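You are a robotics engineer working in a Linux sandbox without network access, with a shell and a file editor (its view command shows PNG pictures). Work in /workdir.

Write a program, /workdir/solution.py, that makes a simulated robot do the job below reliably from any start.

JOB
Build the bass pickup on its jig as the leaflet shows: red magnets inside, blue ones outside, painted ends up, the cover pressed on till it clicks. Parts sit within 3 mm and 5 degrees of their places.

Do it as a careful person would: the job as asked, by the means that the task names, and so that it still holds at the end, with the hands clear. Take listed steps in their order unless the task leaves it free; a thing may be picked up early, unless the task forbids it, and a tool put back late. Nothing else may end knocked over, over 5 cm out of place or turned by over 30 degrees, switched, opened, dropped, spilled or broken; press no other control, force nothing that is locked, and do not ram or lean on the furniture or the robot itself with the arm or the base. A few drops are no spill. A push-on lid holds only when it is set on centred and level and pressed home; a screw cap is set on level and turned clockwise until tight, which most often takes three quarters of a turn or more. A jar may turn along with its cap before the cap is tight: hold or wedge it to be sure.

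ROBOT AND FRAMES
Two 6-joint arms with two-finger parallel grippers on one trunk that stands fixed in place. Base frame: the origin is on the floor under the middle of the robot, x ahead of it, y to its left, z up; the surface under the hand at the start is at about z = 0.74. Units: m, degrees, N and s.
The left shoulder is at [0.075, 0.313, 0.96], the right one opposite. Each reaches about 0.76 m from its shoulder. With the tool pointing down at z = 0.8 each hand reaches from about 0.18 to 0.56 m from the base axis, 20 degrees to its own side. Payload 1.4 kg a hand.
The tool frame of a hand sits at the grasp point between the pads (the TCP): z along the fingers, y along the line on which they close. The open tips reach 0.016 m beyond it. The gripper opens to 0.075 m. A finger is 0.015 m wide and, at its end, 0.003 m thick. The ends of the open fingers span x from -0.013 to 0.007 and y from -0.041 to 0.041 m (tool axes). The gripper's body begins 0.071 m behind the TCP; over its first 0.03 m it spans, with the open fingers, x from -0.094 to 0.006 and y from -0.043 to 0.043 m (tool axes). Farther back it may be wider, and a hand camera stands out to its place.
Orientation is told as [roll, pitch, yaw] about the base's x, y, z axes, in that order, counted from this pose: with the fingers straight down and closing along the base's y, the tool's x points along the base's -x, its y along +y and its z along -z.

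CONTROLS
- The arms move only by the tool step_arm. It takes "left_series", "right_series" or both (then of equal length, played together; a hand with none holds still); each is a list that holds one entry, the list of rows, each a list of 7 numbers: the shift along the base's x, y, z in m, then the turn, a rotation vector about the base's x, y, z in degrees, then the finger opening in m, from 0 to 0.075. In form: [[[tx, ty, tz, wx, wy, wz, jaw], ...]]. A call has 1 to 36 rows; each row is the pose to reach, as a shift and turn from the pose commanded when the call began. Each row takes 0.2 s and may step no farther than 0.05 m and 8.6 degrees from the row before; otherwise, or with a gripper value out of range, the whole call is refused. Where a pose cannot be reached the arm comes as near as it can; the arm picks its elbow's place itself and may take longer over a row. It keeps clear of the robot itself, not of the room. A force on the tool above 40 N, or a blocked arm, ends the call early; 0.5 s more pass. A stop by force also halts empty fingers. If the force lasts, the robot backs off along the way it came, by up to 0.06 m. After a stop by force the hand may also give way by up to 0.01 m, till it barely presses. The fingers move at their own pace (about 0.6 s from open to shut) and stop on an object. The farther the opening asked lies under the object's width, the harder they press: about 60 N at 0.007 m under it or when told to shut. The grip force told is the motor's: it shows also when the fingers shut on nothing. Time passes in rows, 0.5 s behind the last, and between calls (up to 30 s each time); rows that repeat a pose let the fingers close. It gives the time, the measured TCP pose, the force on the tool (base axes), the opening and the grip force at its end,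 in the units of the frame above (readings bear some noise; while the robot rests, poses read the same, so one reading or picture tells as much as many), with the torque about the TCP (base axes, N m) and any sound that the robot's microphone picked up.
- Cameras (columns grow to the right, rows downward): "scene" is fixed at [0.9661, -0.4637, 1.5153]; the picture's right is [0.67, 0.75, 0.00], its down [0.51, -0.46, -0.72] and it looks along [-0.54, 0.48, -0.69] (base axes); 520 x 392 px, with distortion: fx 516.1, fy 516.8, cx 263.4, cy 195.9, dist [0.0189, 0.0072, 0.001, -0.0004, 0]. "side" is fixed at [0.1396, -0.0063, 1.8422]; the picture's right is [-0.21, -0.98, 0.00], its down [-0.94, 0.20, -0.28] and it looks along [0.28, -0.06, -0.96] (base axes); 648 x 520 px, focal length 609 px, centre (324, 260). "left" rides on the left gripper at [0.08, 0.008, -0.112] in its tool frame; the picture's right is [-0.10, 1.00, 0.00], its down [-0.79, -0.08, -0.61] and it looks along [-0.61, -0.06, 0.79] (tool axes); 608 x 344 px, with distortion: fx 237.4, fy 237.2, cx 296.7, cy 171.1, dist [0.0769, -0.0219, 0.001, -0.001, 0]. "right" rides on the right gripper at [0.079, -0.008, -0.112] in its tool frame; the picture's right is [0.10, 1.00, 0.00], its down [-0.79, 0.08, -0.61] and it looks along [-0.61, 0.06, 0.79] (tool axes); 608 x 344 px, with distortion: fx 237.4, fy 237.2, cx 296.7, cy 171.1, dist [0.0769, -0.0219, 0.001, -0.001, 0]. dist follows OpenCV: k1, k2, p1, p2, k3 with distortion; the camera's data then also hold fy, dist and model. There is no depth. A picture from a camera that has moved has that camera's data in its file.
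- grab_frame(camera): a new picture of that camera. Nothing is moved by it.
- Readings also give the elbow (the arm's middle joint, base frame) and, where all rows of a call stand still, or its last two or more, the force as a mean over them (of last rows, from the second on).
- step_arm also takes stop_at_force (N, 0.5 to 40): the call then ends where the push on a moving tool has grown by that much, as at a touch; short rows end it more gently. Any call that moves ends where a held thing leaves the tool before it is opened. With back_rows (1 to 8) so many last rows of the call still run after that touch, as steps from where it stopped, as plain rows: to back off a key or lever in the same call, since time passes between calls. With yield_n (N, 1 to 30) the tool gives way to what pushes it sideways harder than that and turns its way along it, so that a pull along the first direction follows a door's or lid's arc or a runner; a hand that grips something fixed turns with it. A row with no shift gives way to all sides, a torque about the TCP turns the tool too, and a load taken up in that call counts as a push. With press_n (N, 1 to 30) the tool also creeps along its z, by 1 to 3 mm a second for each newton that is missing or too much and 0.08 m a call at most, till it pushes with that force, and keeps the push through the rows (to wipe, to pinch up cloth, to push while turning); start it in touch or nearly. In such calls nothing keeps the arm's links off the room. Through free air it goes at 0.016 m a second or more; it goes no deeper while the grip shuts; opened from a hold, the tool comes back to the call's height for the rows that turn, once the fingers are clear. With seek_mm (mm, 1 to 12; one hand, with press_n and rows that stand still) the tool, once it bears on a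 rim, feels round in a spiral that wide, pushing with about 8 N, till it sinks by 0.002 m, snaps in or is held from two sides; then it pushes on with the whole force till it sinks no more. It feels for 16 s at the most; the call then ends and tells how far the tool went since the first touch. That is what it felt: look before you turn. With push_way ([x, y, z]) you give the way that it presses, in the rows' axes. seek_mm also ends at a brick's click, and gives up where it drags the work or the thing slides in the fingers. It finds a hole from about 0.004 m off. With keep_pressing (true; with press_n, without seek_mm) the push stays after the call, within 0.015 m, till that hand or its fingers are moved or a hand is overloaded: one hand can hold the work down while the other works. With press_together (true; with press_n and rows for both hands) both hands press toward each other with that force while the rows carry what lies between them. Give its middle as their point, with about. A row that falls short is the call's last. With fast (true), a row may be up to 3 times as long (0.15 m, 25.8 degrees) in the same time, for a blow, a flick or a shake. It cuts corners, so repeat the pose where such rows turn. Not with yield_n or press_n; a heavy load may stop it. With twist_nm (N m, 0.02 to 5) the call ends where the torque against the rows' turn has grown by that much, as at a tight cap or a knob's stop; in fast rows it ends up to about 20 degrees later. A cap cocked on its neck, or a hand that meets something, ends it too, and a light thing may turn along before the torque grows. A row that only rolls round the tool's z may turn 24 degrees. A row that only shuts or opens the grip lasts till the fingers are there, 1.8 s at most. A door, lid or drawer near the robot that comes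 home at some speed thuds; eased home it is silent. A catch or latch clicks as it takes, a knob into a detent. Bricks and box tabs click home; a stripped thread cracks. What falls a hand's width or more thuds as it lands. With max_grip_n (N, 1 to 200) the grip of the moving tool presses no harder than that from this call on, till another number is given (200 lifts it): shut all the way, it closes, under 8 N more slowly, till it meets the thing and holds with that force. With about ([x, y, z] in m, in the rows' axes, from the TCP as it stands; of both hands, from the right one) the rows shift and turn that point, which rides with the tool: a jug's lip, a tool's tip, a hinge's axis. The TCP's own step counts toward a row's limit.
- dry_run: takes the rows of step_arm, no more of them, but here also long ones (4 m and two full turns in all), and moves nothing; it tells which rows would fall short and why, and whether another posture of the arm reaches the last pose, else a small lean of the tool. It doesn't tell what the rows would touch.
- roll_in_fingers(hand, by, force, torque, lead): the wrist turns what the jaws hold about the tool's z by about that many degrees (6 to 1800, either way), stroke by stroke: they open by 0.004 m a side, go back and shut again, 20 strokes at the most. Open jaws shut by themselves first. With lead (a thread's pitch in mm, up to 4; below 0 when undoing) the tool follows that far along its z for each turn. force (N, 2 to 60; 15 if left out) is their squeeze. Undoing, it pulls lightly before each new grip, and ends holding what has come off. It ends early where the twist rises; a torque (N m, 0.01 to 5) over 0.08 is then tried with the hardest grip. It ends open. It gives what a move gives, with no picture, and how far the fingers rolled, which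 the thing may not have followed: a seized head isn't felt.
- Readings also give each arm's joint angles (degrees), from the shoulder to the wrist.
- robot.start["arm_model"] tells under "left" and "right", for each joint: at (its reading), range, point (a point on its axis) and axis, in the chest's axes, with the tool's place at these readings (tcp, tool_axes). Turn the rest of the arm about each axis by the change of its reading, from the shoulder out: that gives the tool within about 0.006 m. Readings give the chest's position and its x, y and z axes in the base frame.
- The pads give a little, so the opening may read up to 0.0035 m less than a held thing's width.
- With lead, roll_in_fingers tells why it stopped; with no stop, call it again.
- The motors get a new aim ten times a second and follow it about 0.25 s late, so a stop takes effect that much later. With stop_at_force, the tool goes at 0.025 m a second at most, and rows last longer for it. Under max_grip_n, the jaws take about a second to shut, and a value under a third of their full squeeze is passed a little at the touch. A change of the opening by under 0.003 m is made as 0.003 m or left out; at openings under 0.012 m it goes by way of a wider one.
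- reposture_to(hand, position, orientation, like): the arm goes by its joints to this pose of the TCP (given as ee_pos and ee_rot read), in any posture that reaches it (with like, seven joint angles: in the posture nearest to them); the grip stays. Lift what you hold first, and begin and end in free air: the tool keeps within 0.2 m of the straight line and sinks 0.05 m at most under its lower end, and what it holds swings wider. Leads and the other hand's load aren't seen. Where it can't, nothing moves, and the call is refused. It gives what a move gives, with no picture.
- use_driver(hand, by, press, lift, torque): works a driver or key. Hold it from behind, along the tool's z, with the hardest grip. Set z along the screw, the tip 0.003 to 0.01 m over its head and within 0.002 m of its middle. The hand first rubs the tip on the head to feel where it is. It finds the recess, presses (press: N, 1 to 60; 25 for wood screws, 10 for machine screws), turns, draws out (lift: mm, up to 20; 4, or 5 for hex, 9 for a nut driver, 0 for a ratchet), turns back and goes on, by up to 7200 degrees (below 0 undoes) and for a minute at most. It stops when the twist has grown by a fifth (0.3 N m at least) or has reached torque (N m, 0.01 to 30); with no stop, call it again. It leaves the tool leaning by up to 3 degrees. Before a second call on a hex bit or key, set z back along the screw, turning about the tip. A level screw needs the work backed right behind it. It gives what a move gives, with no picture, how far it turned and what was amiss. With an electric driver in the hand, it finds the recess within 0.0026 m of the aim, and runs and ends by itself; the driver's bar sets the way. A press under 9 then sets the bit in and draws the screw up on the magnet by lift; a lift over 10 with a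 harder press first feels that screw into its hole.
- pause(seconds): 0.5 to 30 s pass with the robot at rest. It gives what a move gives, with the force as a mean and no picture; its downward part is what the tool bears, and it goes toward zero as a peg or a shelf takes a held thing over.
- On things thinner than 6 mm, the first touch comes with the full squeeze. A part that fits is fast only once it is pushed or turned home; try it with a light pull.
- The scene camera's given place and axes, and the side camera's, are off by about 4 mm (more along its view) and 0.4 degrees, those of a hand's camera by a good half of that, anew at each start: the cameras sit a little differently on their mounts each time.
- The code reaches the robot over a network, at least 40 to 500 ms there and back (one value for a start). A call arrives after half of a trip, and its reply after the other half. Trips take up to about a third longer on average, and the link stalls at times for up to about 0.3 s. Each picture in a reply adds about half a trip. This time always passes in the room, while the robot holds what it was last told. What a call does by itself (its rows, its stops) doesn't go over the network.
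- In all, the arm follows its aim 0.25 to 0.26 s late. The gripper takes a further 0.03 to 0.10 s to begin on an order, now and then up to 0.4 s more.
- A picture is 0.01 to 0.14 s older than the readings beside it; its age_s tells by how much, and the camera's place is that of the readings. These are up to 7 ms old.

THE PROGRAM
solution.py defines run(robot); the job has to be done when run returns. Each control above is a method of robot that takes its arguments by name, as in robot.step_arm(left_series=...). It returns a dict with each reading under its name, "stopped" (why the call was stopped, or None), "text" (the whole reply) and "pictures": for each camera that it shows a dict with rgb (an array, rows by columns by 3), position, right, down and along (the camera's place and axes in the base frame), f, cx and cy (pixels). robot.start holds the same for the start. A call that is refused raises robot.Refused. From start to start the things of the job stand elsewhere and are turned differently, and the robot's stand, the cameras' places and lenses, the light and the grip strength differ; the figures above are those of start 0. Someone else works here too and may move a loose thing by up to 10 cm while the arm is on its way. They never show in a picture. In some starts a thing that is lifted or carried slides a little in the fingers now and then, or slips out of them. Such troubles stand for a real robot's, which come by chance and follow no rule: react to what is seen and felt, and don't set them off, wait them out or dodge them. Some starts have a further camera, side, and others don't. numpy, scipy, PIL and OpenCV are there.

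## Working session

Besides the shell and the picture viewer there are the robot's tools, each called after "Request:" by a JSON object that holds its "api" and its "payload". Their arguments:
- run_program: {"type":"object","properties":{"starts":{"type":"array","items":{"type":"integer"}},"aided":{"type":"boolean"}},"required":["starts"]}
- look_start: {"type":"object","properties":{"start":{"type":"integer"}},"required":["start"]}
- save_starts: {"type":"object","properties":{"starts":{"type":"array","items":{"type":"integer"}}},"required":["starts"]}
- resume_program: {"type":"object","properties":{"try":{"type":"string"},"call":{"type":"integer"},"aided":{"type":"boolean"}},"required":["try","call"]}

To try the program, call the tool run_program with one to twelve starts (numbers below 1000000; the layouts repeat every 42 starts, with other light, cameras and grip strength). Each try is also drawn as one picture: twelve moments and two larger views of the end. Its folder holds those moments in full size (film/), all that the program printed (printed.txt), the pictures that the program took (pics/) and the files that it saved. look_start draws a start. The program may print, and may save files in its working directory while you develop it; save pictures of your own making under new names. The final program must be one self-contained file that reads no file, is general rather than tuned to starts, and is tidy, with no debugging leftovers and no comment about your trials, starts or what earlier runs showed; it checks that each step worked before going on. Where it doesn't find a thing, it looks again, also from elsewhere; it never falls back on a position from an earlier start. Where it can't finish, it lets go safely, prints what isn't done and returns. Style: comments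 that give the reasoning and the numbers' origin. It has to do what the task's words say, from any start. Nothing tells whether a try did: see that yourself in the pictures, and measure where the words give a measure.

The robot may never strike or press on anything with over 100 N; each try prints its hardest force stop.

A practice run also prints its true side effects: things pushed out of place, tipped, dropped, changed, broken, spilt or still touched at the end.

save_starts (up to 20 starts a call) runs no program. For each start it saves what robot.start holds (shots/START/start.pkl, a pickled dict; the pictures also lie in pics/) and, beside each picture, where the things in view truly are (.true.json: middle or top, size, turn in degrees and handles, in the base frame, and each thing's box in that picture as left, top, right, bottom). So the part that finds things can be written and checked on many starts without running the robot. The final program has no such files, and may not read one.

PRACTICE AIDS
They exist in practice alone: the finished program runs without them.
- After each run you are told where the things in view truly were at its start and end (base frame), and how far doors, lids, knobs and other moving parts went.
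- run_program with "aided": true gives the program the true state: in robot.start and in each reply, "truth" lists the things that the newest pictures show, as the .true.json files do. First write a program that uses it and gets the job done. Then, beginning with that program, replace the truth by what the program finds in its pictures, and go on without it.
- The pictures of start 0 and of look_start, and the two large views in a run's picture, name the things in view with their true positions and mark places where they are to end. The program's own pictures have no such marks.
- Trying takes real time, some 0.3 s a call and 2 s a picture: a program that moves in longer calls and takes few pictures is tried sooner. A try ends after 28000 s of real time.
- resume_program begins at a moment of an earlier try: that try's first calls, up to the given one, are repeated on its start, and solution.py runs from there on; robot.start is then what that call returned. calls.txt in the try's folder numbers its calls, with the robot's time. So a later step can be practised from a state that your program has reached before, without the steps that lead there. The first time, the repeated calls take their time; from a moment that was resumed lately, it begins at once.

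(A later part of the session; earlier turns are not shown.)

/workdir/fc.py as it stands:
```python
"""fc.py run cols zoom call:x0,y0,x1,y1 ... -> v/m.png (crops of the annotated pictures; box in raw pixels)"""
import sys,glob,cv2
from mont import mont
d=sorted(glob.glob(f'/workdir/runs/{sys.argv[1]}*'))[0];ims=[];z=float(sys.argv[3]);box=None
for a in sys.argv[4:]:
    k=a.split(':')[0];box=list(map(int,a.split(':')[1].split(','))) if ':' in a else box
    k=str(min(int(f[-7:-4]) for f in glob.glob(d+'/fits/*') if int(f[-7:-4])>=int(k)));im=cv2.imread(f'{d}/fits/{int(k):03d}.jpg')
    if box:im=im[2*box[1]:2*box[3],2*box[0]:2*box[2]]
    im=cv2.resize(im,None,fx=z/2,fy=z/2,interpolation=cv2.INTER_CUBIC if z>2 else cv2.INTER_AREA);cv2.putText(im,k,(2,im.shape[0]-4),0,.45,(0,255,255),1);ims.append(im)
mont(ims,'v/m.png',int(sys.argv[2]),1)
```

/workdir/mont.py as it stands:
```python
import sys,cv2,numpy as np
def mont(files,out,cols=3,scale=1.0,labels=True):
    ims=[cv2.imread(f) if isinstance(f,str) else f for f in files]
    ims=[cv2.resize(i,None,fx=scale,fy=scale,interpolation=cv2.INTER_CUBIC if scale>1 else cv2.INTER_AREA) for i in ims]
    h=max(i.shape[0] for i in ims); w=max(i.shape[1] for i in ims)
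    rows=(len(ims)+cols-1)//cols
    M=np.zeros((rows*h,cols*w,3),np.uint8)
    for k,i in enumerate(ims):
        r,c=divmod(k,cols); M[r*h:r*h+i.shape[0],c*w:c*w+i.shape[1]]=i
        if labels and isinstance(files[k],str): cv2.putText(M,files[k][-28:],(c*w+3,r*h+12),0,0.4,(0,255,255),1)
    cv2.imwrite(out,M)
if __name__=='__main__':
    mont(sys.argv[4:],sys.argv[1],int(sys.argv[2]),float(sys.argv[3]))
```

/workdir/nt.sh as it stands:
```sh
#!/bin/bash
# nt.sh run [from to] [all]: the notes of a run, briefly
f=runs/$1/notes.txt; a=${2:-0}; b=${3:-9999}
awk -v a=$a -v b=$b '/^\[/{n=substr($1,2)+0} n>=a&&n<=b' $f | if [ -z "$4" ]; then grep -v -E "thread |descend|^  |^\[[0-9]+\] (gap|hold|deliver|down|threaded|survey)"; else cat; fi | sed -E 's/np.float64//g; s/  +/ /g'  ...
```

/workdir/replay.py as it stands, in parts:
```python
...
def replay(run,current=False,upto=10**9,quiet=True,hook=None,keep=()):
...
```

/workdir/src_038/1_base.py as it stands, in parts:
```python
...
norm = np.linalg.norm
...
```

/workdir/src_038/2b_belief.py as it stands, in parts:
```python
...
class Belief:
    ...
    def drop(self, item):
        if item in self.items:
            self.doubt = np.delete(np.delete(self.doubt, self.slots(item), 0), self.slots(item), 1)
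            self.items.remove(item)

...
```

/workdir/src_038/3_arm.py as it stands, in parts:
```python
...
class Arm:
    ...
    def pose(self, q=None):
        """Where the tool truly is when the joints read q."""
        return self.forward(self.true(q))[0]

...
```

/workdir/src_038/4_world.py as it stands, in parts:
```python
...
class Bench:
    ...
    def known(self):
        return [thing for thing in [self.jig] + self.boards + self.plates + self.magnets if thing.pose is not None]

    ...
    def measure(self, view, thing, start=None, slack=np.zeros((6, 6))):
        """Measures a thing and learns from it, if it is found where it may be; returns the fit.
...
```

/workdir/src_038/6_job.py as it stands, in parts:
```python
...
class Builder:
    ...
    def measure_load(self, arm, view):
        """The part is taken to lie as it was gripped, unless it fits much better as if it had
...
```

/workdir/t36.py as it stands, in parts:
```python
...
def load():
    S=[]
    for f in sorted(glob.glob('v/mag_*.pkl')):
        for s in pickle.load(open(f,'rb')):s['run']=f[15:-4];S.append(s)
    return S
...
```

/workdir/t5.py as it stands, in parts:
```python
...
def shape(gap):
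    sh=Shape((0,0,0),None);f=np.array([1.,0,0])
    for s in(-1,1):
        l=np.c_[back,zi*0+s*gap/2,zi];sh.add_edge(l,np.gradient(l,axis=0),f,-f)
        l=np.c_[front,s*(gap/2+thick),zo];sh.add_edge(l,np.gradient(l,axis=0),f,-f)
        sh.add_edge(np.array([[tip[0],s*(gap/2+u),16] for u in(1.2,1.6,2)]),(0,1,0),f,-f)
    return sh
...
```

```bash
cd /workdir && cat src/2_*.py src/2b*.py
```

```text
# ---------------------------------------------------------------- pictures

PLAN_STEP = 2.0                     # mm per cell in top views of the table
PLAN_X = np.arange(220.0, 800.0, PLAN_STEP)
PLAN_Y = np.arange(-640.0, 640.0, PLAN_STEP)
PLAN = np.stack(np.meshgrid(PLAN_X, PLAN_Y, indexing="ij"), -1)


def sample(image, pixels, smooth=cv2.INTER_LINEAR, border=cv2.BORDER_CONSTANT):
    """The image's values at pixels (... x n x 2)."""
    if pixels.size == 0:
        return np.zeros(pixels.shape[:-1] + image.shape[2:])
    grid = np.clip(pixels, -99, 9999).astype(np.float32).reshape(-1, pixels.shape[-2], 2)
    return cv2.remap(image, grid, None, smooth, borderMode=border).reshape(pixels.shape[:-1] + image.shape[2:])


class Fit:
    """Where a shape lies in a camera: pose, what the edges tell of its twist (an inverse
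    covariance), the share of its edges and of its colour that were found, and the share in sight."""

    def __init__(self, pose, information=np.zeros((6, 6)), edges=0.0, colour=0.0, seen=0.0):
        self.pose, self.information = pose, information
        self.edges, self.colour, self.seen = edges, colour, seen
        self.surprise = 0.0         # squared deviations from the expected pose, if there is one

    @property
    def good(self):
        return self.edges > 0.55 and self.colour > 0.25 and self.seen > 0.2 and self.surprise < 50

    @property
    def merit(self):
        return (self.edges + 0.3 * self.colour) * min(self.seen + 0.5, 1)


class Placed:
    """Something that has a pose in the room."""
    pose = None

    def nudge(self, twist):
        self.pose = self.pose @ from_twist(twist)


class View(Placed):
    """One picture of a hand camera. pose is the camera's best known place in the room. With
    gripper (the camera's pose on the tool, the opening) the hand's own parts are left out."""

    def __init__(self, picture, gripper=None, wood=None):
        self.image = np.asarray(picture["rgb"], np.float32)
        self.focal = np.array([picture["f"], picture.get("fy", picture["f"])])
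        self.centre = np.array([picture["cx"], picture["cy"]])
        self.distortion = np.array(picture.get("dist", np.zeros(5)), float)
        self.clear = self._not_gripper(*gripper) if gripper else np.ones(self.image.shape[:2], np.float32)
        self.tones, self.wood = self._tones(wood)
        self.held, self._likeness = [], {}      # held: the shape and pose of a part in the hand
        blurred = cv2.GaussianBlur(self.image, (0, 0), 1.3)
        across, down = (cv2.Sobel(blurred, -1, a, 1 - a) / 8 for a in (1, 0))
        self.slopes = np.dstack([(a * b).sum(2) * self.clear for a, b in ((across, across), (across, down), (down, down))])

    def project(self, points):
        """Pixels of points given in the camera's axes."""
        depth = np.maximum(points[..., 2], 1.0)
        x, y = points[..., 0] / depth, points[..., 1] / depth
        square = np.minimum(x * x + y * y, 3.0)         # the lens model folds back outside the picture
        k1, k2, p1, p2, k3 = self.distortion
        radial = 1 + square * (k1 + square * (k2 + square * k3))
        return np.stack([x * radial + 2 * p1 * x * y + p2 * (square + 2 * x * x),
                         y * radial + 2 * p2 * x * y + p1 * (square + 2 * y * y)], -1) * self.focal + self.centre

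    def pixels(self, points):
        """Pixels of points given in the room."""
        return self.project((np.asarray(points) - self.pose[:3, 3]) @ self.pose[:3, :3])

    def ground(self, pixel, height):
        """The point in the room at that height which the pixel shows."""
        ray = np.array([0.0, 0.0, 100.0])
        for _ in range(12):
            ray[:2] += 0.85 * ray[2] * (pixel - self.project(ray)) / self.focal
        ray = self.pose[:3, :3] @ ray
        return self.pose[:3, 3] + ray * (height - self.pose[2, 3]) / min(ray[2], -1e-3)

    def _not_gripper(self, mount, gap):
        solids = [np.array([(x, y, z) for x in (-95, 9) for y in (-57, 57) for z in (-61, -75)])]
        for side in (-1, 1):
            sections = [finger_section(z, gap, side) for z in FINGER[:, 0]]
            solids += [np.vstack(pair) for pair in zip(sections, sections[1:])]
        mask = np.ones(self.image.shape[:2], np.uint8)
        for solid in solids:
            outline = self.project(apply(inv(mount), solid)).round().astype(np.int32)
            cv2.fillConvexPoly(mask, cv2.convexHull(outline), 0)
        return cv2.erode(mask, np.ones((5, 5)), borderValue=0).astype(np.float32)

    def _tones(self, wood):
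        """Each pixel's colour relative to the wood. The wood's hue is taken from a picture that
        is mostly table and then handed on; its brightness follows the camera's exposure."""
        red, green, blue = np.log(cv2.GaussianBlur(self.image, (0, 0), 0.7) + 4).transpose(2, 0, 1)
        tones = np.dstack([red - green, blue - green, green])
        open_tones = tones[self.clear > 0]
        if wood is None:
            wood = np.median(open_tones[open_tones[:, 0] - open_tones[:, 1] > 0.25], 0)
        wooden = open_tones[(np.abs(open_tones - wood) < (0.07, 0.12, 0.7)).all(1)]
        if len(wooden) > 5000:
            wood = np.r_[wood[:2], np.percentile(wooden[:, 2], 65)]
        red, blue, green = (tones - wood).astype(np.float32).transpose(2, 0, 1)
        return np.dstack([red, blue, red + 0.65 * blue, green]), wood

    def likeness(self, colour):
        """How well each pixel matches a colour, from 0 to 1."""
        if colour not in self._likeness:
            low, high = np.float32(COLOURS[colour]).T
            inside = np.minimum(self.tones - low, high - self.tones) / COLOUR_SOFTNESS
            self._likeness[colour] = np.clip(0.5 + 0.5 * inside.min(2), 0, 1) * self.clear
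        return self._likeness[colour]

    def shows(self, points, blockers=()):
        """Which points (camera axes) are in the picture and behind neither the gripper nor one
        of the blockers (shape, pose in the camera), each taken as a box."""
        shown = (sample(self.clear, self.project(points)) > 0.99) & (points[:, 2] > 30)
        shown &= (points[:, :2] ** 2).sum(1) < 2.9 * points[:, 2] ** 2
        for shape, pose in blockers:
            back = inv(pose)
            rays = points @ back[:3, :3].T + 1e-9
            low, high = shape.corners(1.5)[[0, -1]] + [0.5 * UP, -0.7 * UP]
            a, b = (low - back[:3, 3]) / rays, (high - back[:3, 3]) / rays
            enter, leave = np.minimum(a, b).max(1), np.maximum(a, b).min(1)
            shown &= ~((enter < leave) & (enter < 1) & (leave > 0))
        return shown

    def outline(self, shape, pose, blockers=()):
        """The shape's edge points in sight: in its own axes, their pixels, the edge's normal in the
        picture, their weights, the share they make of all that face the camera, and the side of
        each normal that lies outside the shape."""
        local, along, face_a, face_b, wall = np.split(shape.edges[:, :15], 5, 1)
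        crease, foot = shape.edges[:, 15:].T > 0
        to_eye = inv(pose)[:3, 3] - local
        sees_a, sees_b = (face_a * to_eye).sum(1) > 0, (face_b * to_eye).sum(1) > 0
        pixels = self.project(apply(pose, local))
        run = self.project(apply(pose, local + 0.1 * along)) - pixels
        normals = run[:, ::-1] * (1, -1) / (norm(run, axis=1, keepdims=True) + 1e-9)
        # Rims less than 3.5 pixels apart blur into one edge, which lies less surely at the upper one.
        apart = np.abs(((self.project(apply(pose, local + wall)) - pixels) * normals).sum(1)) * sees_b
        merged = (apart < 3.5) & (apart > 0)
        weights = np.where(merged, 1 / (1 + (apart / 0.8) ** 2), np.where(foot, 0.3, 1.0))
        facing = ((sees_a != sees_b) | (sees_a & crease)) & ~(merged & foot)
        points = apply(pose, local)
        keep = facing & self.shows(points, blockers)
        outward = np.sign(((self.project(apply(pose, local + face_a + face_b)) - pixels) * normals).sum(1)) * (sees_a != sees_b)
        return local[keep], pixels[keep], normals[keep], weights[keep], keep.sum() / max(facing.sum(), 1), outward[keep]

    def edge_offsets(self, pixels, normals, reach):
        """How far along each normal the likeliest edge lies, and its steepness (levels per pixel)."""
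        offsets = np.arange(-reach - 3, reach + 3.01, 0.5)
        sideways = np.array([-1.0, 0.0, 1.0])[:, None, None] * (normals[:, ::-1] * (1, -1))
        lines = (pixels + sideways)[:, :, None] + offsets[:, None] * normals[:, None]
        profiles = sample(self.image, lines, cv2.INTER_CUBIC, cv2.BORDER_REPLICATE).mean(0)
        steep = 2 * norm(gaussian_filter1d(profiles, 1.4, axis=1, order=1), axis=2)[:, 5:-5]
        offsets = offsets[6:-6]
        before, here, after = steep[:, :-2], steep[:, 1:-1], steep[:, 2:]
        peaks = here * ((here >= before) & (here > after))
        best = np.arange(len(pixels)), (peaks * np.exp(-0.5 * (offsets / reach) ** 2)).argmax(1)
        bend = np.minimum(before[best] - 2 * here[best] + after[best], -1e-6)
        return offsets[best[1]] + np.clip(0.25 * (before[best] - after[best]) / bend, -0.25, 0.25), peaks[best]

    def facing(self, surface, pose, blockers):
        """Those of the points (with normals) that are in sight."""
        points, normals = np.split(surface, 2, 1)
        return points[(((inv(pose)[:3, 3] - points) * normals).sum(1) > 0) & self.shows(apply(pose, points), blockers)]

    def colour_at(self, colour, poses, points):
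        if colour is None or len(points) == 0:
            return 0.5
        return sample(self.likeness(colour), self.project(apply(poses, points))).mean(-1)

    def search(self, shape, pose, covariance, blockers):
        """The pose, within the covariance, that best fits the patch of colour and the blurred
        edges. Found by drawing many poses and narrowing in on the best of them. The colour
        pulls from afar and so leads at first; the edges are more exact and take over."""
        random = np.random.default_rng(0)
        mean, scatter, stiffness = np.zeros(6), 1.5 * covariance, inv(covariance)
        for count, lead in zip((900, 600, 500, 400, 300, 300, 250, 200, 200, 150, 150, 150), np.linspace(1, 0.2, 12)):
            middle = pose @ from_twist(mean)
            local, _, normals = self.outline(shape, middle, blockers)[:3]
            if len(local) < 8:
                break
            local, (across, down) = local[::1 + len(local) // 110], normals[::1 + len(local) // 110].T
            twists = mean + random.standard_normal((count, 6)) @ np.linalg.cholesky(scatter).T
            poses = pose @ from_twist(twists)
            slopes = sample(self.slopes, self.project(apply(poses, local)))
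            steep = np.sqrt(np.abs(slopes[..., 0] * across ** 2 + 2 * slopes[..., 1] * across * down + slopes[..., 2] * down ** 2))
            inside, outside = (self.colour_at(shape.tint, poses, self.facing(surface, middle, blockers))
                               for surface in (shape.skin, shape.halo))
            scores = (steep / (steep + 8)).mean(1) + lead * (inside - outside) - 0.004 * ((twists @ stiffness) * twists).sum(1)
            best = twists[np.argsort(-scores)[:max(count // 20, 20)]]
            mean, scatter = best.mean(0), 0.75 * np.cov(best.T) + 0.25 * scatter
        return pose @ from_twist(mean)

    def polish(self, shape, start, expected, covariance, blockers):
        """Robust least squares on the edges from the start pose, held toward the expected one.
        The outline's swell is a seventh unknown, lest it pass for nearness."""
        pose, nudges = start, np.eye(6) * [0.01, 0.01, 0.01, 1e-4, 1e-4, 1e-4]
        stiffness = block_diag(inv(covariance), shape.swell ** -2)
        for reach in (3.0, 2.0, 1.5, 1.5):
            local, pixels, normals, weights, seen, outward = self.outline(shape, pose, blockers)
            if len(local) < 8:
                return Fit(expected)
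            offsets, steep = self.edge_offsets(pixels, normals, reach)
            moved = self.project(apply(pose @ from_twist(nudges), local)) - pixels
            slopes = np.c_[(moved * normals).sum(2).T / np.diag(nudges), outward]
            # Neighbouring points share their errors, so all together count as 30 of 0.25 pixel.
            trust = weights * np.clip((steep - 3) / 9, 0, 1) * min(1, 30 / len(local)) / 0.25 ** 2
            prior, change = np.r_[to_twist(inv(expected) @ pose), 0], np.zeros(7)
            for width in reach * np.array([0.6, 0.4, 0.3, 0.25, 0.25]):
                robust = trust / (1 + ((offsets - slopes @ change) / width) ** 2)
                told = slopes.T @ (slopes * robust[:, None])
                change = np.linalg.solve(told + stiffness, slopes.T @ (robust * offsets) - stiffness @ prior)
            pose = pose @ from_twist(change[:6])
        information = told[:6, :6] - np.outer(told[6, :6], told[6, :6]) / (told + stiffness)[6, 6]
        found = (np.abs(offsets - slopes @ change) < 0.5 + 0.3 / np.sqrt(weights)) & (steep > 4)
        colour = self.colour_at(shape.tint, pose, self.facing(shape.skin, pose, blockers))
        note_swell(self, shape, change[6])
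        return Fit(pose, information, np.average(found, weights=np.sqrt(weights)), colour, seen)

    def fit(self, shape, expected, covariance, blockers=()):
        """Measures a shape that is expected at a pose (camera axes) with that covariance."""
        near = self.polish(shape, expected, expected, covariance, blockers)
        if near.seen == 0 or near.edges > 0.9:
            return near
        far = self.polish(shape, self.search(shape, expected, covariance, blockers), expected, covariance, blockers)
        return far if far.merit > near.merit else near

    def spots(self, colour):
        """The middles of lone patches of a colour that have about the size of a magnet's end, and
        a mask of those that are twice as long: the patch plugs nearby have the magnets' colours."""
        likeness = self.likeness(colour)
        count, labels, boxes, middles = cv2.connectedComponentsWithStats((likeness > 0.5).astype(np.uint8))
        spots, streaks = [], []
        for label in range(1, count):
            if boxes[label, 4] < 6:
                continue
            rows, columns = np.nonzero(labels == label)
            middle = self.ground(middles[label], TABLE + 18)
            sight = self.pose[:3, 3] - middle
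            across = np.cross(sight, self.pose[:3, 1]) / norm(np.cross(sight, self.pose[:3, 1]))
            axes = self.pixels(middle + [across, np.cross(sight, across) / norm(sight)]) - middles[label]
            extent = 4 * np.sqrt(np.linalg.eigvalsh(np.cov((np.c_[columns, rows] @ inv(axes)).T)).clip(0))
            if 8 < extent[1] < 18 and extent[0] > 2.5:
                spots.append(middles[label])
            elif extent[1] > 24:
                streaks.append(label)
        return np.array(spots).reshape(-1, 2), cv2.dilate(np.float32(np.isin(labels, streaks)), np.ones((3, 3)))


def top_view(views, colour, height):
    """A map of the table at a height: +1 where the views show the colour, -1 where they show
    bare wood, -0.3 for other things (which may lie on top) and 0 where none of them sees."""
    total, count = np.zeros(PLAN.shape[:2], np.float32), np.zeros(PLAN.shape[:2], np.float32)
    for view in views:
        pixels = view.pixels(np.dstack([PLAN, np.full(PLAN.shape[:2], height)]))
        total += sample(1.3 * view.likeness(colour) - 0.7 * view.likeness("wood") - 0.3 * view.clear, pixels)
        count += sample(view.clear, pixels)
    return total / np.maximum(count, 1)


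def patches(views, shape, height, count, free=True):
    """The level poses at that height in which the shape's top best covers its tint, with
    something else all round it, best first. Their y points away from the robot, as the boards'
    does. free: the cells in which it may lie."""
    length, width, thickness = shape.size
    plan = top_view(views, shape.tint, height + thickness)
    radius = int((np.hypot(length, width) / 2 + 14) / PLAN_STEP)
    x, y = np.mgrid[-radius:radius + 1, -radius:radius + 1] * PLAN_STEP
    yaws, scores = np.arange(-180, 0, 7.5) * DEG, []
    for yaw in yaws:
        outside = np.maximum(np.abs(x * np.cos(yaw) + y * np.sin(yaw)) - length / 2,
                             np.abs(y * np.cos(yaw) - x * np.sin(yaw)) - width / 2)
        body, rim = (outside < -1) & (outside > -25), (outside > 2) & (outside < 12)
        scores.append(cv2.filter2D(plan, -1, body / body.sum(), borderType=cv2.BORDER_CONSTANT)
                      - cv2.filter2D(plan.clip(0), -1, rim / rim.sum(), borderType=cv2.BORDER_CONSTANT))
    best, turn, found = np.max(scores, 0) * free, np.argmax(scores, 0), []
    while len(found) < count and best.max() > 0.05:
        cell = np.unravel_index(best.argmax(), best.shape)
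        found.append(flat(*PLAN[cell], height, yaws[turn[cell]]))
        best[norm(PLAN - PLAN[cell], axis=2) < 0.8 * width] = 0
    return found


# ---------------------------------------------------------------- what is believed

class Belief:
    """One Kalman filter over all that is in doubt: the joints' offsets, the things' poses and
    the cameras' poses in the pictures still in use. Each such item has six numbers and a method
    nudge. Whatever is measured in a picture thus also corrects the arm that took it."""

    def __init__(self):
        self.items, self.doubt = [], np.zeros((0, 0))

    def slots(self, item):
        return 6 * self.items.index(item) + np.arange(6)

    def rates(self, *sources):
        rates = np.zeros((6, len(self.doubt)))
        for item, block in sources:
            rates[:, self.slots(item)] = block
        return rates

    def drop(self, item):
        if item in self.items:
            self.doubt = np.delete(np.delete(self.doubt, self.slots(item), 0), self.slots(item), 1)
            self.items.remove(item)

    def add(self, item, covariance, *sources):
        """Takes in an item with a doubt of its own and that of its sources (item, rates)."""
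        self.drop(item)
        rates = self.rates(*sources)
        shared = rates @ self.doubt
        self.doubt = np.block([[self.doubt, shared.T], [shared, shared @ rates.T + covariance]])
        self.items.append(item)

    def loosen(self, item, covariance):
        self.doubt[np.ix_(self.slots(item), self.slots(item))] += covariance

    def fade(self, offsets, kept):
        offsets.values = offsets.values * kept
        self.doubt[self.slots(offsets)] *= kept
        self.doubt[:, self.slots(offsets)] *= kept
        self.loosen(offsets, offsets.covariance * (1 - kept ** 2))

    def between(self, view, thing):
        """How the thing's pose in the view depends on all items, and its covariance. To that
        comes what a fit is off by however sharp the picture, more so from afar."""
        rates = self.rates((thing, np.eye(6)), (view, -carried(view.pose, thing.pose)))
        distance = norm((view.pose - thing.pose)[:3, 3])
        return rates, rates @ self.doubt @ rates.T + spread(0.1, 0.1, 0.2, 0.3, 0.15, 0.1) * (distance / 150) ** 2

    def learn(self, view, thing, fit):
        """Takes in a fit that was held toward the expected pose with the covariance above."""
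        rates, covariance = self.between(view, thing)
        gain, rest = self.doubt @ rates.T, fit.pose
        for _ in range(2):          # twice, as large turns are not quite linear
            weighed = np.linalg.solve(covariance, to_twist(inv(thing.pose) @ view.pose @ rest))
            for item, change in zip(self.items, (gain @ weighed).reshape(-1, 6)):
                item.nudge(change)
            rest = rest @ from_twist((rates @ gain - covariance) @ weighed)
        self.doubt -= gain @ fit.information @ inv(covariance @ fit.information + np.eye(6)) @ gain.T
        self.doubt = (self.doubt + self.doubt.T) / 2
```

```bash
cd /workdir && python fc.py 038_start5 3 1 381 383 387 391 394 396 2>&1; ./nt.sh 032_start40 262 282 a | cut -c1-130;  ./nt.sh 032_start32 285 300 a | cut -c1-130
```

```text
[264] down [390.13 0.58 740.97] 0.10
[269] left blue magnet [390.06 1.17 739.88]
[269] route blue magnet left c0.0 lean4 x-0 z12.5 yaw-150
[278] descend blue magnet [ 0.00 -0.02 -0.29] 0.01
[279] gap 10.20
[281] hold [-0.08 -0.22 0.13 0.05 -0.17 -0.00]
[281] deliver 0.00 5.50 0.00
[285] left red magnet 0.32 -1.58 0.04
[285] route red magnet right c0.0 lean4 x-0 z15.5 yaw-0
[291] descend red magnet [-0.24 -0.15 -1.53] -0.15
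[292] gap 10.40
[294] hold [0.84 0.12 0.21 0.11 0.09 0.00]
[294] deliver 0.00 5.50 0.00
[298] thread [ 2.11 0.16 7.72 0.05 -0.53 0.44] [ 0.00 1.07 0.00 -0.45 0.48 0.00]
[300] thread [ 2.62 -1.30 7.75 -0.36 -0.44 0.50] [ 0.00 1.09 0.00 -0.16 0.35 0.00]
```

View /workdir/v/m.png

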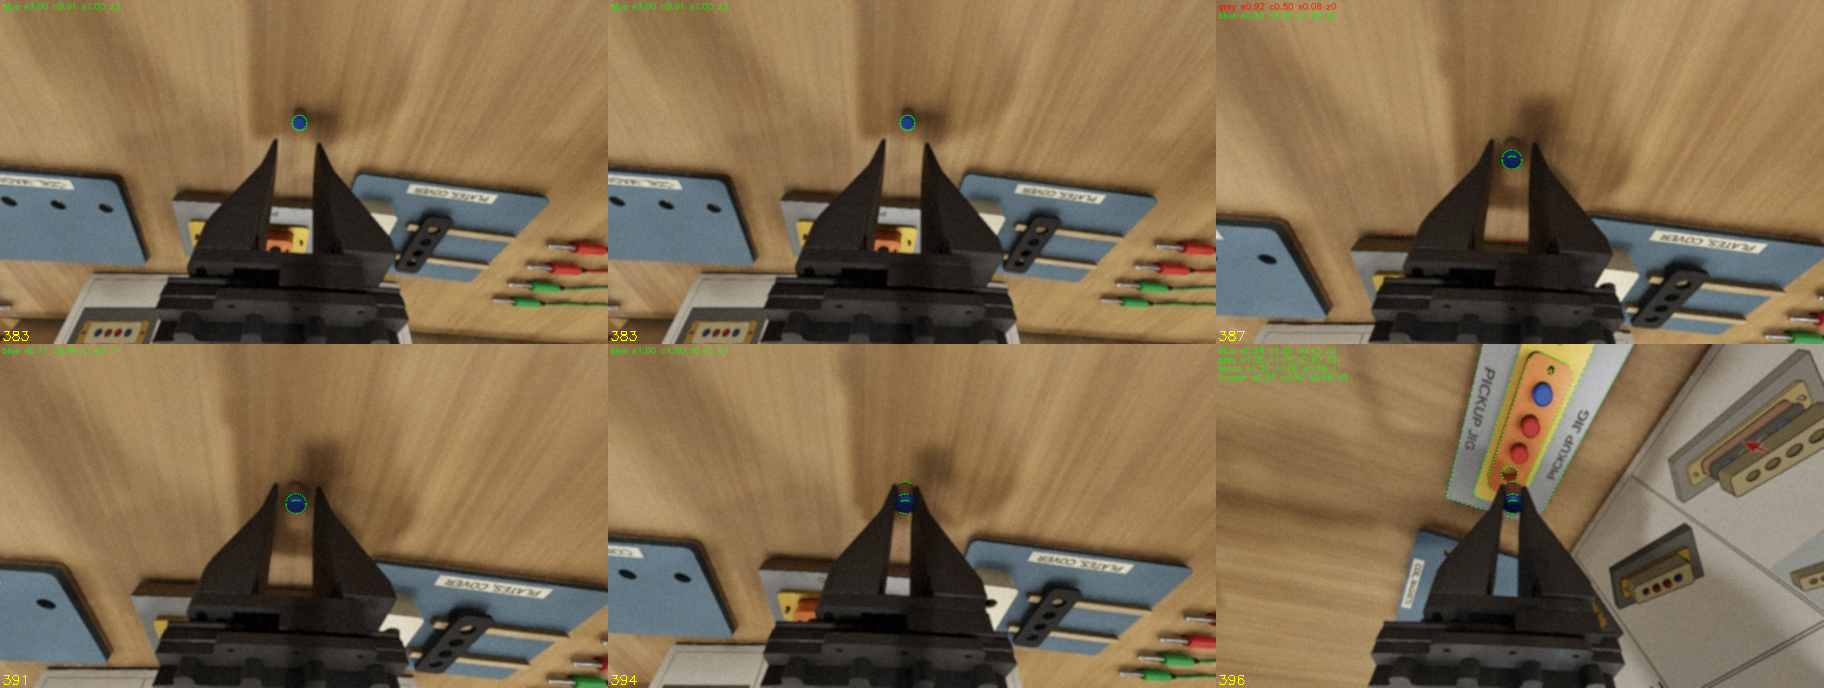

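```bash
cd /workdir && cat > t60.py <<'E'
"""t60.py run from to: hold after a table pick-up, with far things measured or not"""
import sys,numpy as np
from replay import replay
run,a,b=sys.argv[1],int(sys.argv[2]),int(sys.argv[3])
def hook(g):
    B=g['Builder'];ol=B.look;take=B.take
    import copy
    def look(self,arm,part=None,slack=np.zeros((6,6))):
        if FAR and a<=g['_STATE']['calls']<=b:
            bench,view=self.bench,arm.look()
            try:
                if arm.load:
                    self.measure_load(arm,view);view.held=[(arm.load.shape,g['inv'](arm.mount)@arm.hold)]
                for t in bench.known():
                    if t is not part and t not in bench.magnets and np.linalg.norm((t.pose-arm.pose())[:2,3])<t.shape.size[0]/2+FAR:
                        f=bench.measure(view,t)
                        if VERB:print('   ',g['_STATE']['calls'],t.name,f.good,round(f.edges,2),round(f.seen,2),round(f.surprise,1))
                if part:
                    fit=bench.measure(view,part)
                    return fit if fit.good or not slack.any() else bench.measure(view,part,slack=slack)
                return
            finally:bench.belief.drop(view)
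        return ol(self,arm,part,slack)
    B.look=look
    def note(*it):
        if a<=g['_STATE']['calls']<=b and it[0] in('descend','hold'):
            arm=[x for x in g['builder'].arms if x not in g['builder'].parked][0]
            print(FAR,g['_STATE']['calls'],it[0],np.round(it[2] if it[0]=='descend' else g['inv'](arm.hold)[:3,3],2))
    g['note']=note
VERB=len(sys.argv)>4
for FAR in(0,220):
    replay(run,upto=b+1,hook=hook)
E
(timeout 550 python t60.py 037_start131 189 198 v > o1 2>&1 &  timeout 550 python t60.py 032_start40 269 281 v > o2 2>&1; wait); cat o1 o2
```

```text
0 195 descend [ 0.45  0.96 -0.61]
0 198 hold [-0.75 -0.37 28.18]
    191 jig True 0.81 0.39 1.4
    191 plate board True 0.91 0.57 2.1
    191 magnet board True 0.98 0.57 1.2
    191 baseplate True 0.95 0.43 2.2
    191 coil False 1.0 0.07 2.7
    191 top plate True 0.74 0.67 1.5
    191 cover False 1.0 0.12 0.8
    193 jig True 0.68 0.25 0.4
    193 plate board True 0.95 0.5 0.8
    193 magnet board True 1.0 0.42 0.8
    193 baseplate False 0.0 0.0 0.0
    193 coil False 0.0 0.0 0.0
    193 top plate False 0.7 0.16 2.0
    193 cover False 1.0 0.05 0.5
    195 jig False 0.88 0.11 8.3
    195 plate board True 0.94 0.49 0.9
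    195 magnet board True 0.97 0.38 2.2
    195 baseplate False 0.0 0.0 0.0
    195 coil False 0.0 0.0 0.0
    195 top plate False 0.71 0.1 1.3
    195 cover False 0.0 0.0 0.0
220 195 descend [ 0.91  0.98 -1.32]
    198 jig True 0.7 0.24 0.4
    198 plate board True 0.94 0.53 1.8
    198 magnet board True 1.0 0.43 0.4
    198 baseplate False 0.0 0.0 0.0
    198 coil False 0.0 0.0 0.0
    198 top plate True 0.79 0.27 1.4
    198 cover False 1.0 0.12 1.0
220 198 hold [-0.39 -0.30 27.49]
0 278 descend [ 0.00 -0.02 -0.29]
0 281 hold [-1.13  0.25 28.90]
    274 jig False 0.0 0.0 0.0
    274 plate board False 0.0 0.0 0.0
    274 magnet board True 1.0 0.58 0.3
    274 baseplate False 0.0 0.0 0.0
    274 coil False 0.0 0.0 0.0
    274 cover False 0.0 0.0 0.0
    276 jig False 0.0 0.0 0.0
    276 plate board False 0.0 0.0 0.0
    276 magnet board True 1.0 0.37 0.4
    276 baseplate False 0.0 0.0 0.0
    276 coil False 0.0 0.0 0.0
    276 cover False 0.0 0.0 0.0
    278 jig False 0.73 0.07 0.4
    278 plate board False 0.0 0.0 0.0
    278 magnet board True 1.0 0.3 0.4
    278 baseplate False 0.0 0.0 0.0
    278 coil False 0.0 0.0 0.0
    278 cover False 0.0 0.0 0.0
220 278 descend [-1.35 -0.43 -2.84]
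```

```bash
cd /workdir && grep -h "!!" runs/03[4-8]*/notes.txt | cut -d' ' -f2- | cut -c1-200 | sed 's/[0-9.]\+/N/g' | sort | uniq -c | sort -rn | head -12; grep -n "!!" runs/038_start5/notes.txt | cut -c1-330 | head; python - <<'E'
import pickle
L=pickle.load(open('runs/038_start5/log.pkl','rb'))
for k,(n,kw,r) in enumerate(L):
    if r.get('stopped'):
        h='left' if 'left_series' in kw else 'right'
        print(k,h,r['stopped'],r[h+'_ee_pos'],r[h+'_ee_rot'],r[h+'_joint angles'],r[h+'_elbow'], L[k-2][2][h+'_ee_pos'],L[k-2][2][h+'_ee_rot'])
E
```

```text
     15 !! None | ['heard: snap']
      6 !! None | ["left hand out of reach, approached as far as the arm can: row N (row N: the arm would meet the robot's body; short by N m and N degrees)"]
      4 !! stopped in row N (right hand): the held thing left the tool; the commanded pose is now the measured one | []
      2 !! None | ['heard: thud']
      1 !! stopped in row N (left hand): the held thing left the tool; the commanded pose is now the measured one | []
32:[69] !! stopped in row 4 (right hand): the held thing left the tool; the commanded pose is now the measured one | []
248:[468] !! None | ["left hand out of reach, approached as far as the arm can: row 13 (row 13: the arm would meet the robot's body; short by 0.021 m and 1.0 degrees)"]
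283:[532] !! None | ["left hand out of reach, approached as far as the arm can: row 13 (row 13: the arm would meet the robot's body; short by 0.023 m and 1.0 degrees)"]
318:[596] !! None | ["left hand out of reach, approached as far as the arm can: row 13 (row 13: the arm would meet the robot's body; short by 0.004 m and 0.0 degrees)"]
353:[660] !! None | ["left hand out of reach, approached as far as the arm can: row 13 (row 13: the arm would meet the robot's body; short by 0.017 m and 1.0 degrees)"]
433:[770] !! None | ["left hand out of reach, approached as far as the arm can: row 14 (row 14: the arm would meet the robot's body; short by 0.021 m and 1.0 degrees)"]
468:[834] !! None | ["left hand out of reach, approached as far as the arm can: row 13 (row 13: the arm would meet the robot's body; short by 0.023 m and 1.0 degrees)"]
69 right stopped in row 4 (right hand): the held thing left the tool; the commanded pose is now the measured one [0.3643, -0.2932, 0.7681] [-18.6, -45.3, 81.1] [-15.2, 20.7, 0.0, 147.3, -7.9, 45.1, -80.2] [0.1689, -0.3299, 1.207] [0.3636, -0.2989, 0.7641] [-18.2, -43.2, 80.2]
```

```bash
cd /workdir && python - <<'E'
import pickle
L=pickle.load(open('runs/038_start5/log.pkl','rb'))
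for k in range(458,472):
    n,kw,r=L[k]
    if n=='step_arm':
        h='left' if 'left_series' in kw else 'right'
        print(k,h,r[h+'_ee_pos'],r[h+'_ee_rot'],r[h+'_joint angles'],r[h+'_elbow'],'body' in r['text'])
E
```

```text
458 left [0.4203, 0.1842, 0.8595] [0.3, -1.9, -41.1] [20.0, 34.8, 0.0, 86.4, 56.9, 89.7, -21.1] [0.2199, 0.241, 1.177] False
460 left [0.4039, 0.3146, 0.8705] [0.5, -2.2, -41.0] [1.7, 25.1, 0.0, 98.8, 54.1, 89.0, -39.2] [0.1921, 0.296, 1.1989] False
462 left [0.4244, 0.235, 0.8523] [-2.3, -1.2, 48.8] [4.4, 29.7, 0.0, 96.4, 51.3, 89.6, 53.3] [0.211, 0.2882, 1.1892] False
464 left [0.4193, 0.0894, 0.8517] [-2.1, 0.4, 48.9] [24.2, 37.1, 0.0, 85.0, 56.0, 89.0, 73.1] [0.223, 0.2268, 1.171] False
466 left [0.4072, -0.0357, 0.8531] [-1.9, 0.5, 49.1] [38.6, 50.8, 0.0, 60.6, 66.7, 89.4, 87.7] [0.2361, 0.1601, 1.127] False
468 left [0.205, 0.1029, 0.868] [-1.7, 1.3, 66.1] [43.5, -5.8, 0.0, 136.9, 46.9, 89.4, 109.6] [0.0549, 0.3048, 1.2231] True
470 left [0.3543, -0.0228, 0.8901] [-1.8, -1.0, -1.1] [43.5, 45.4, 0.0, 61.6, 71.1, 89.3, 42.4] [0.2109, 0.1569, 1.1449] False
```

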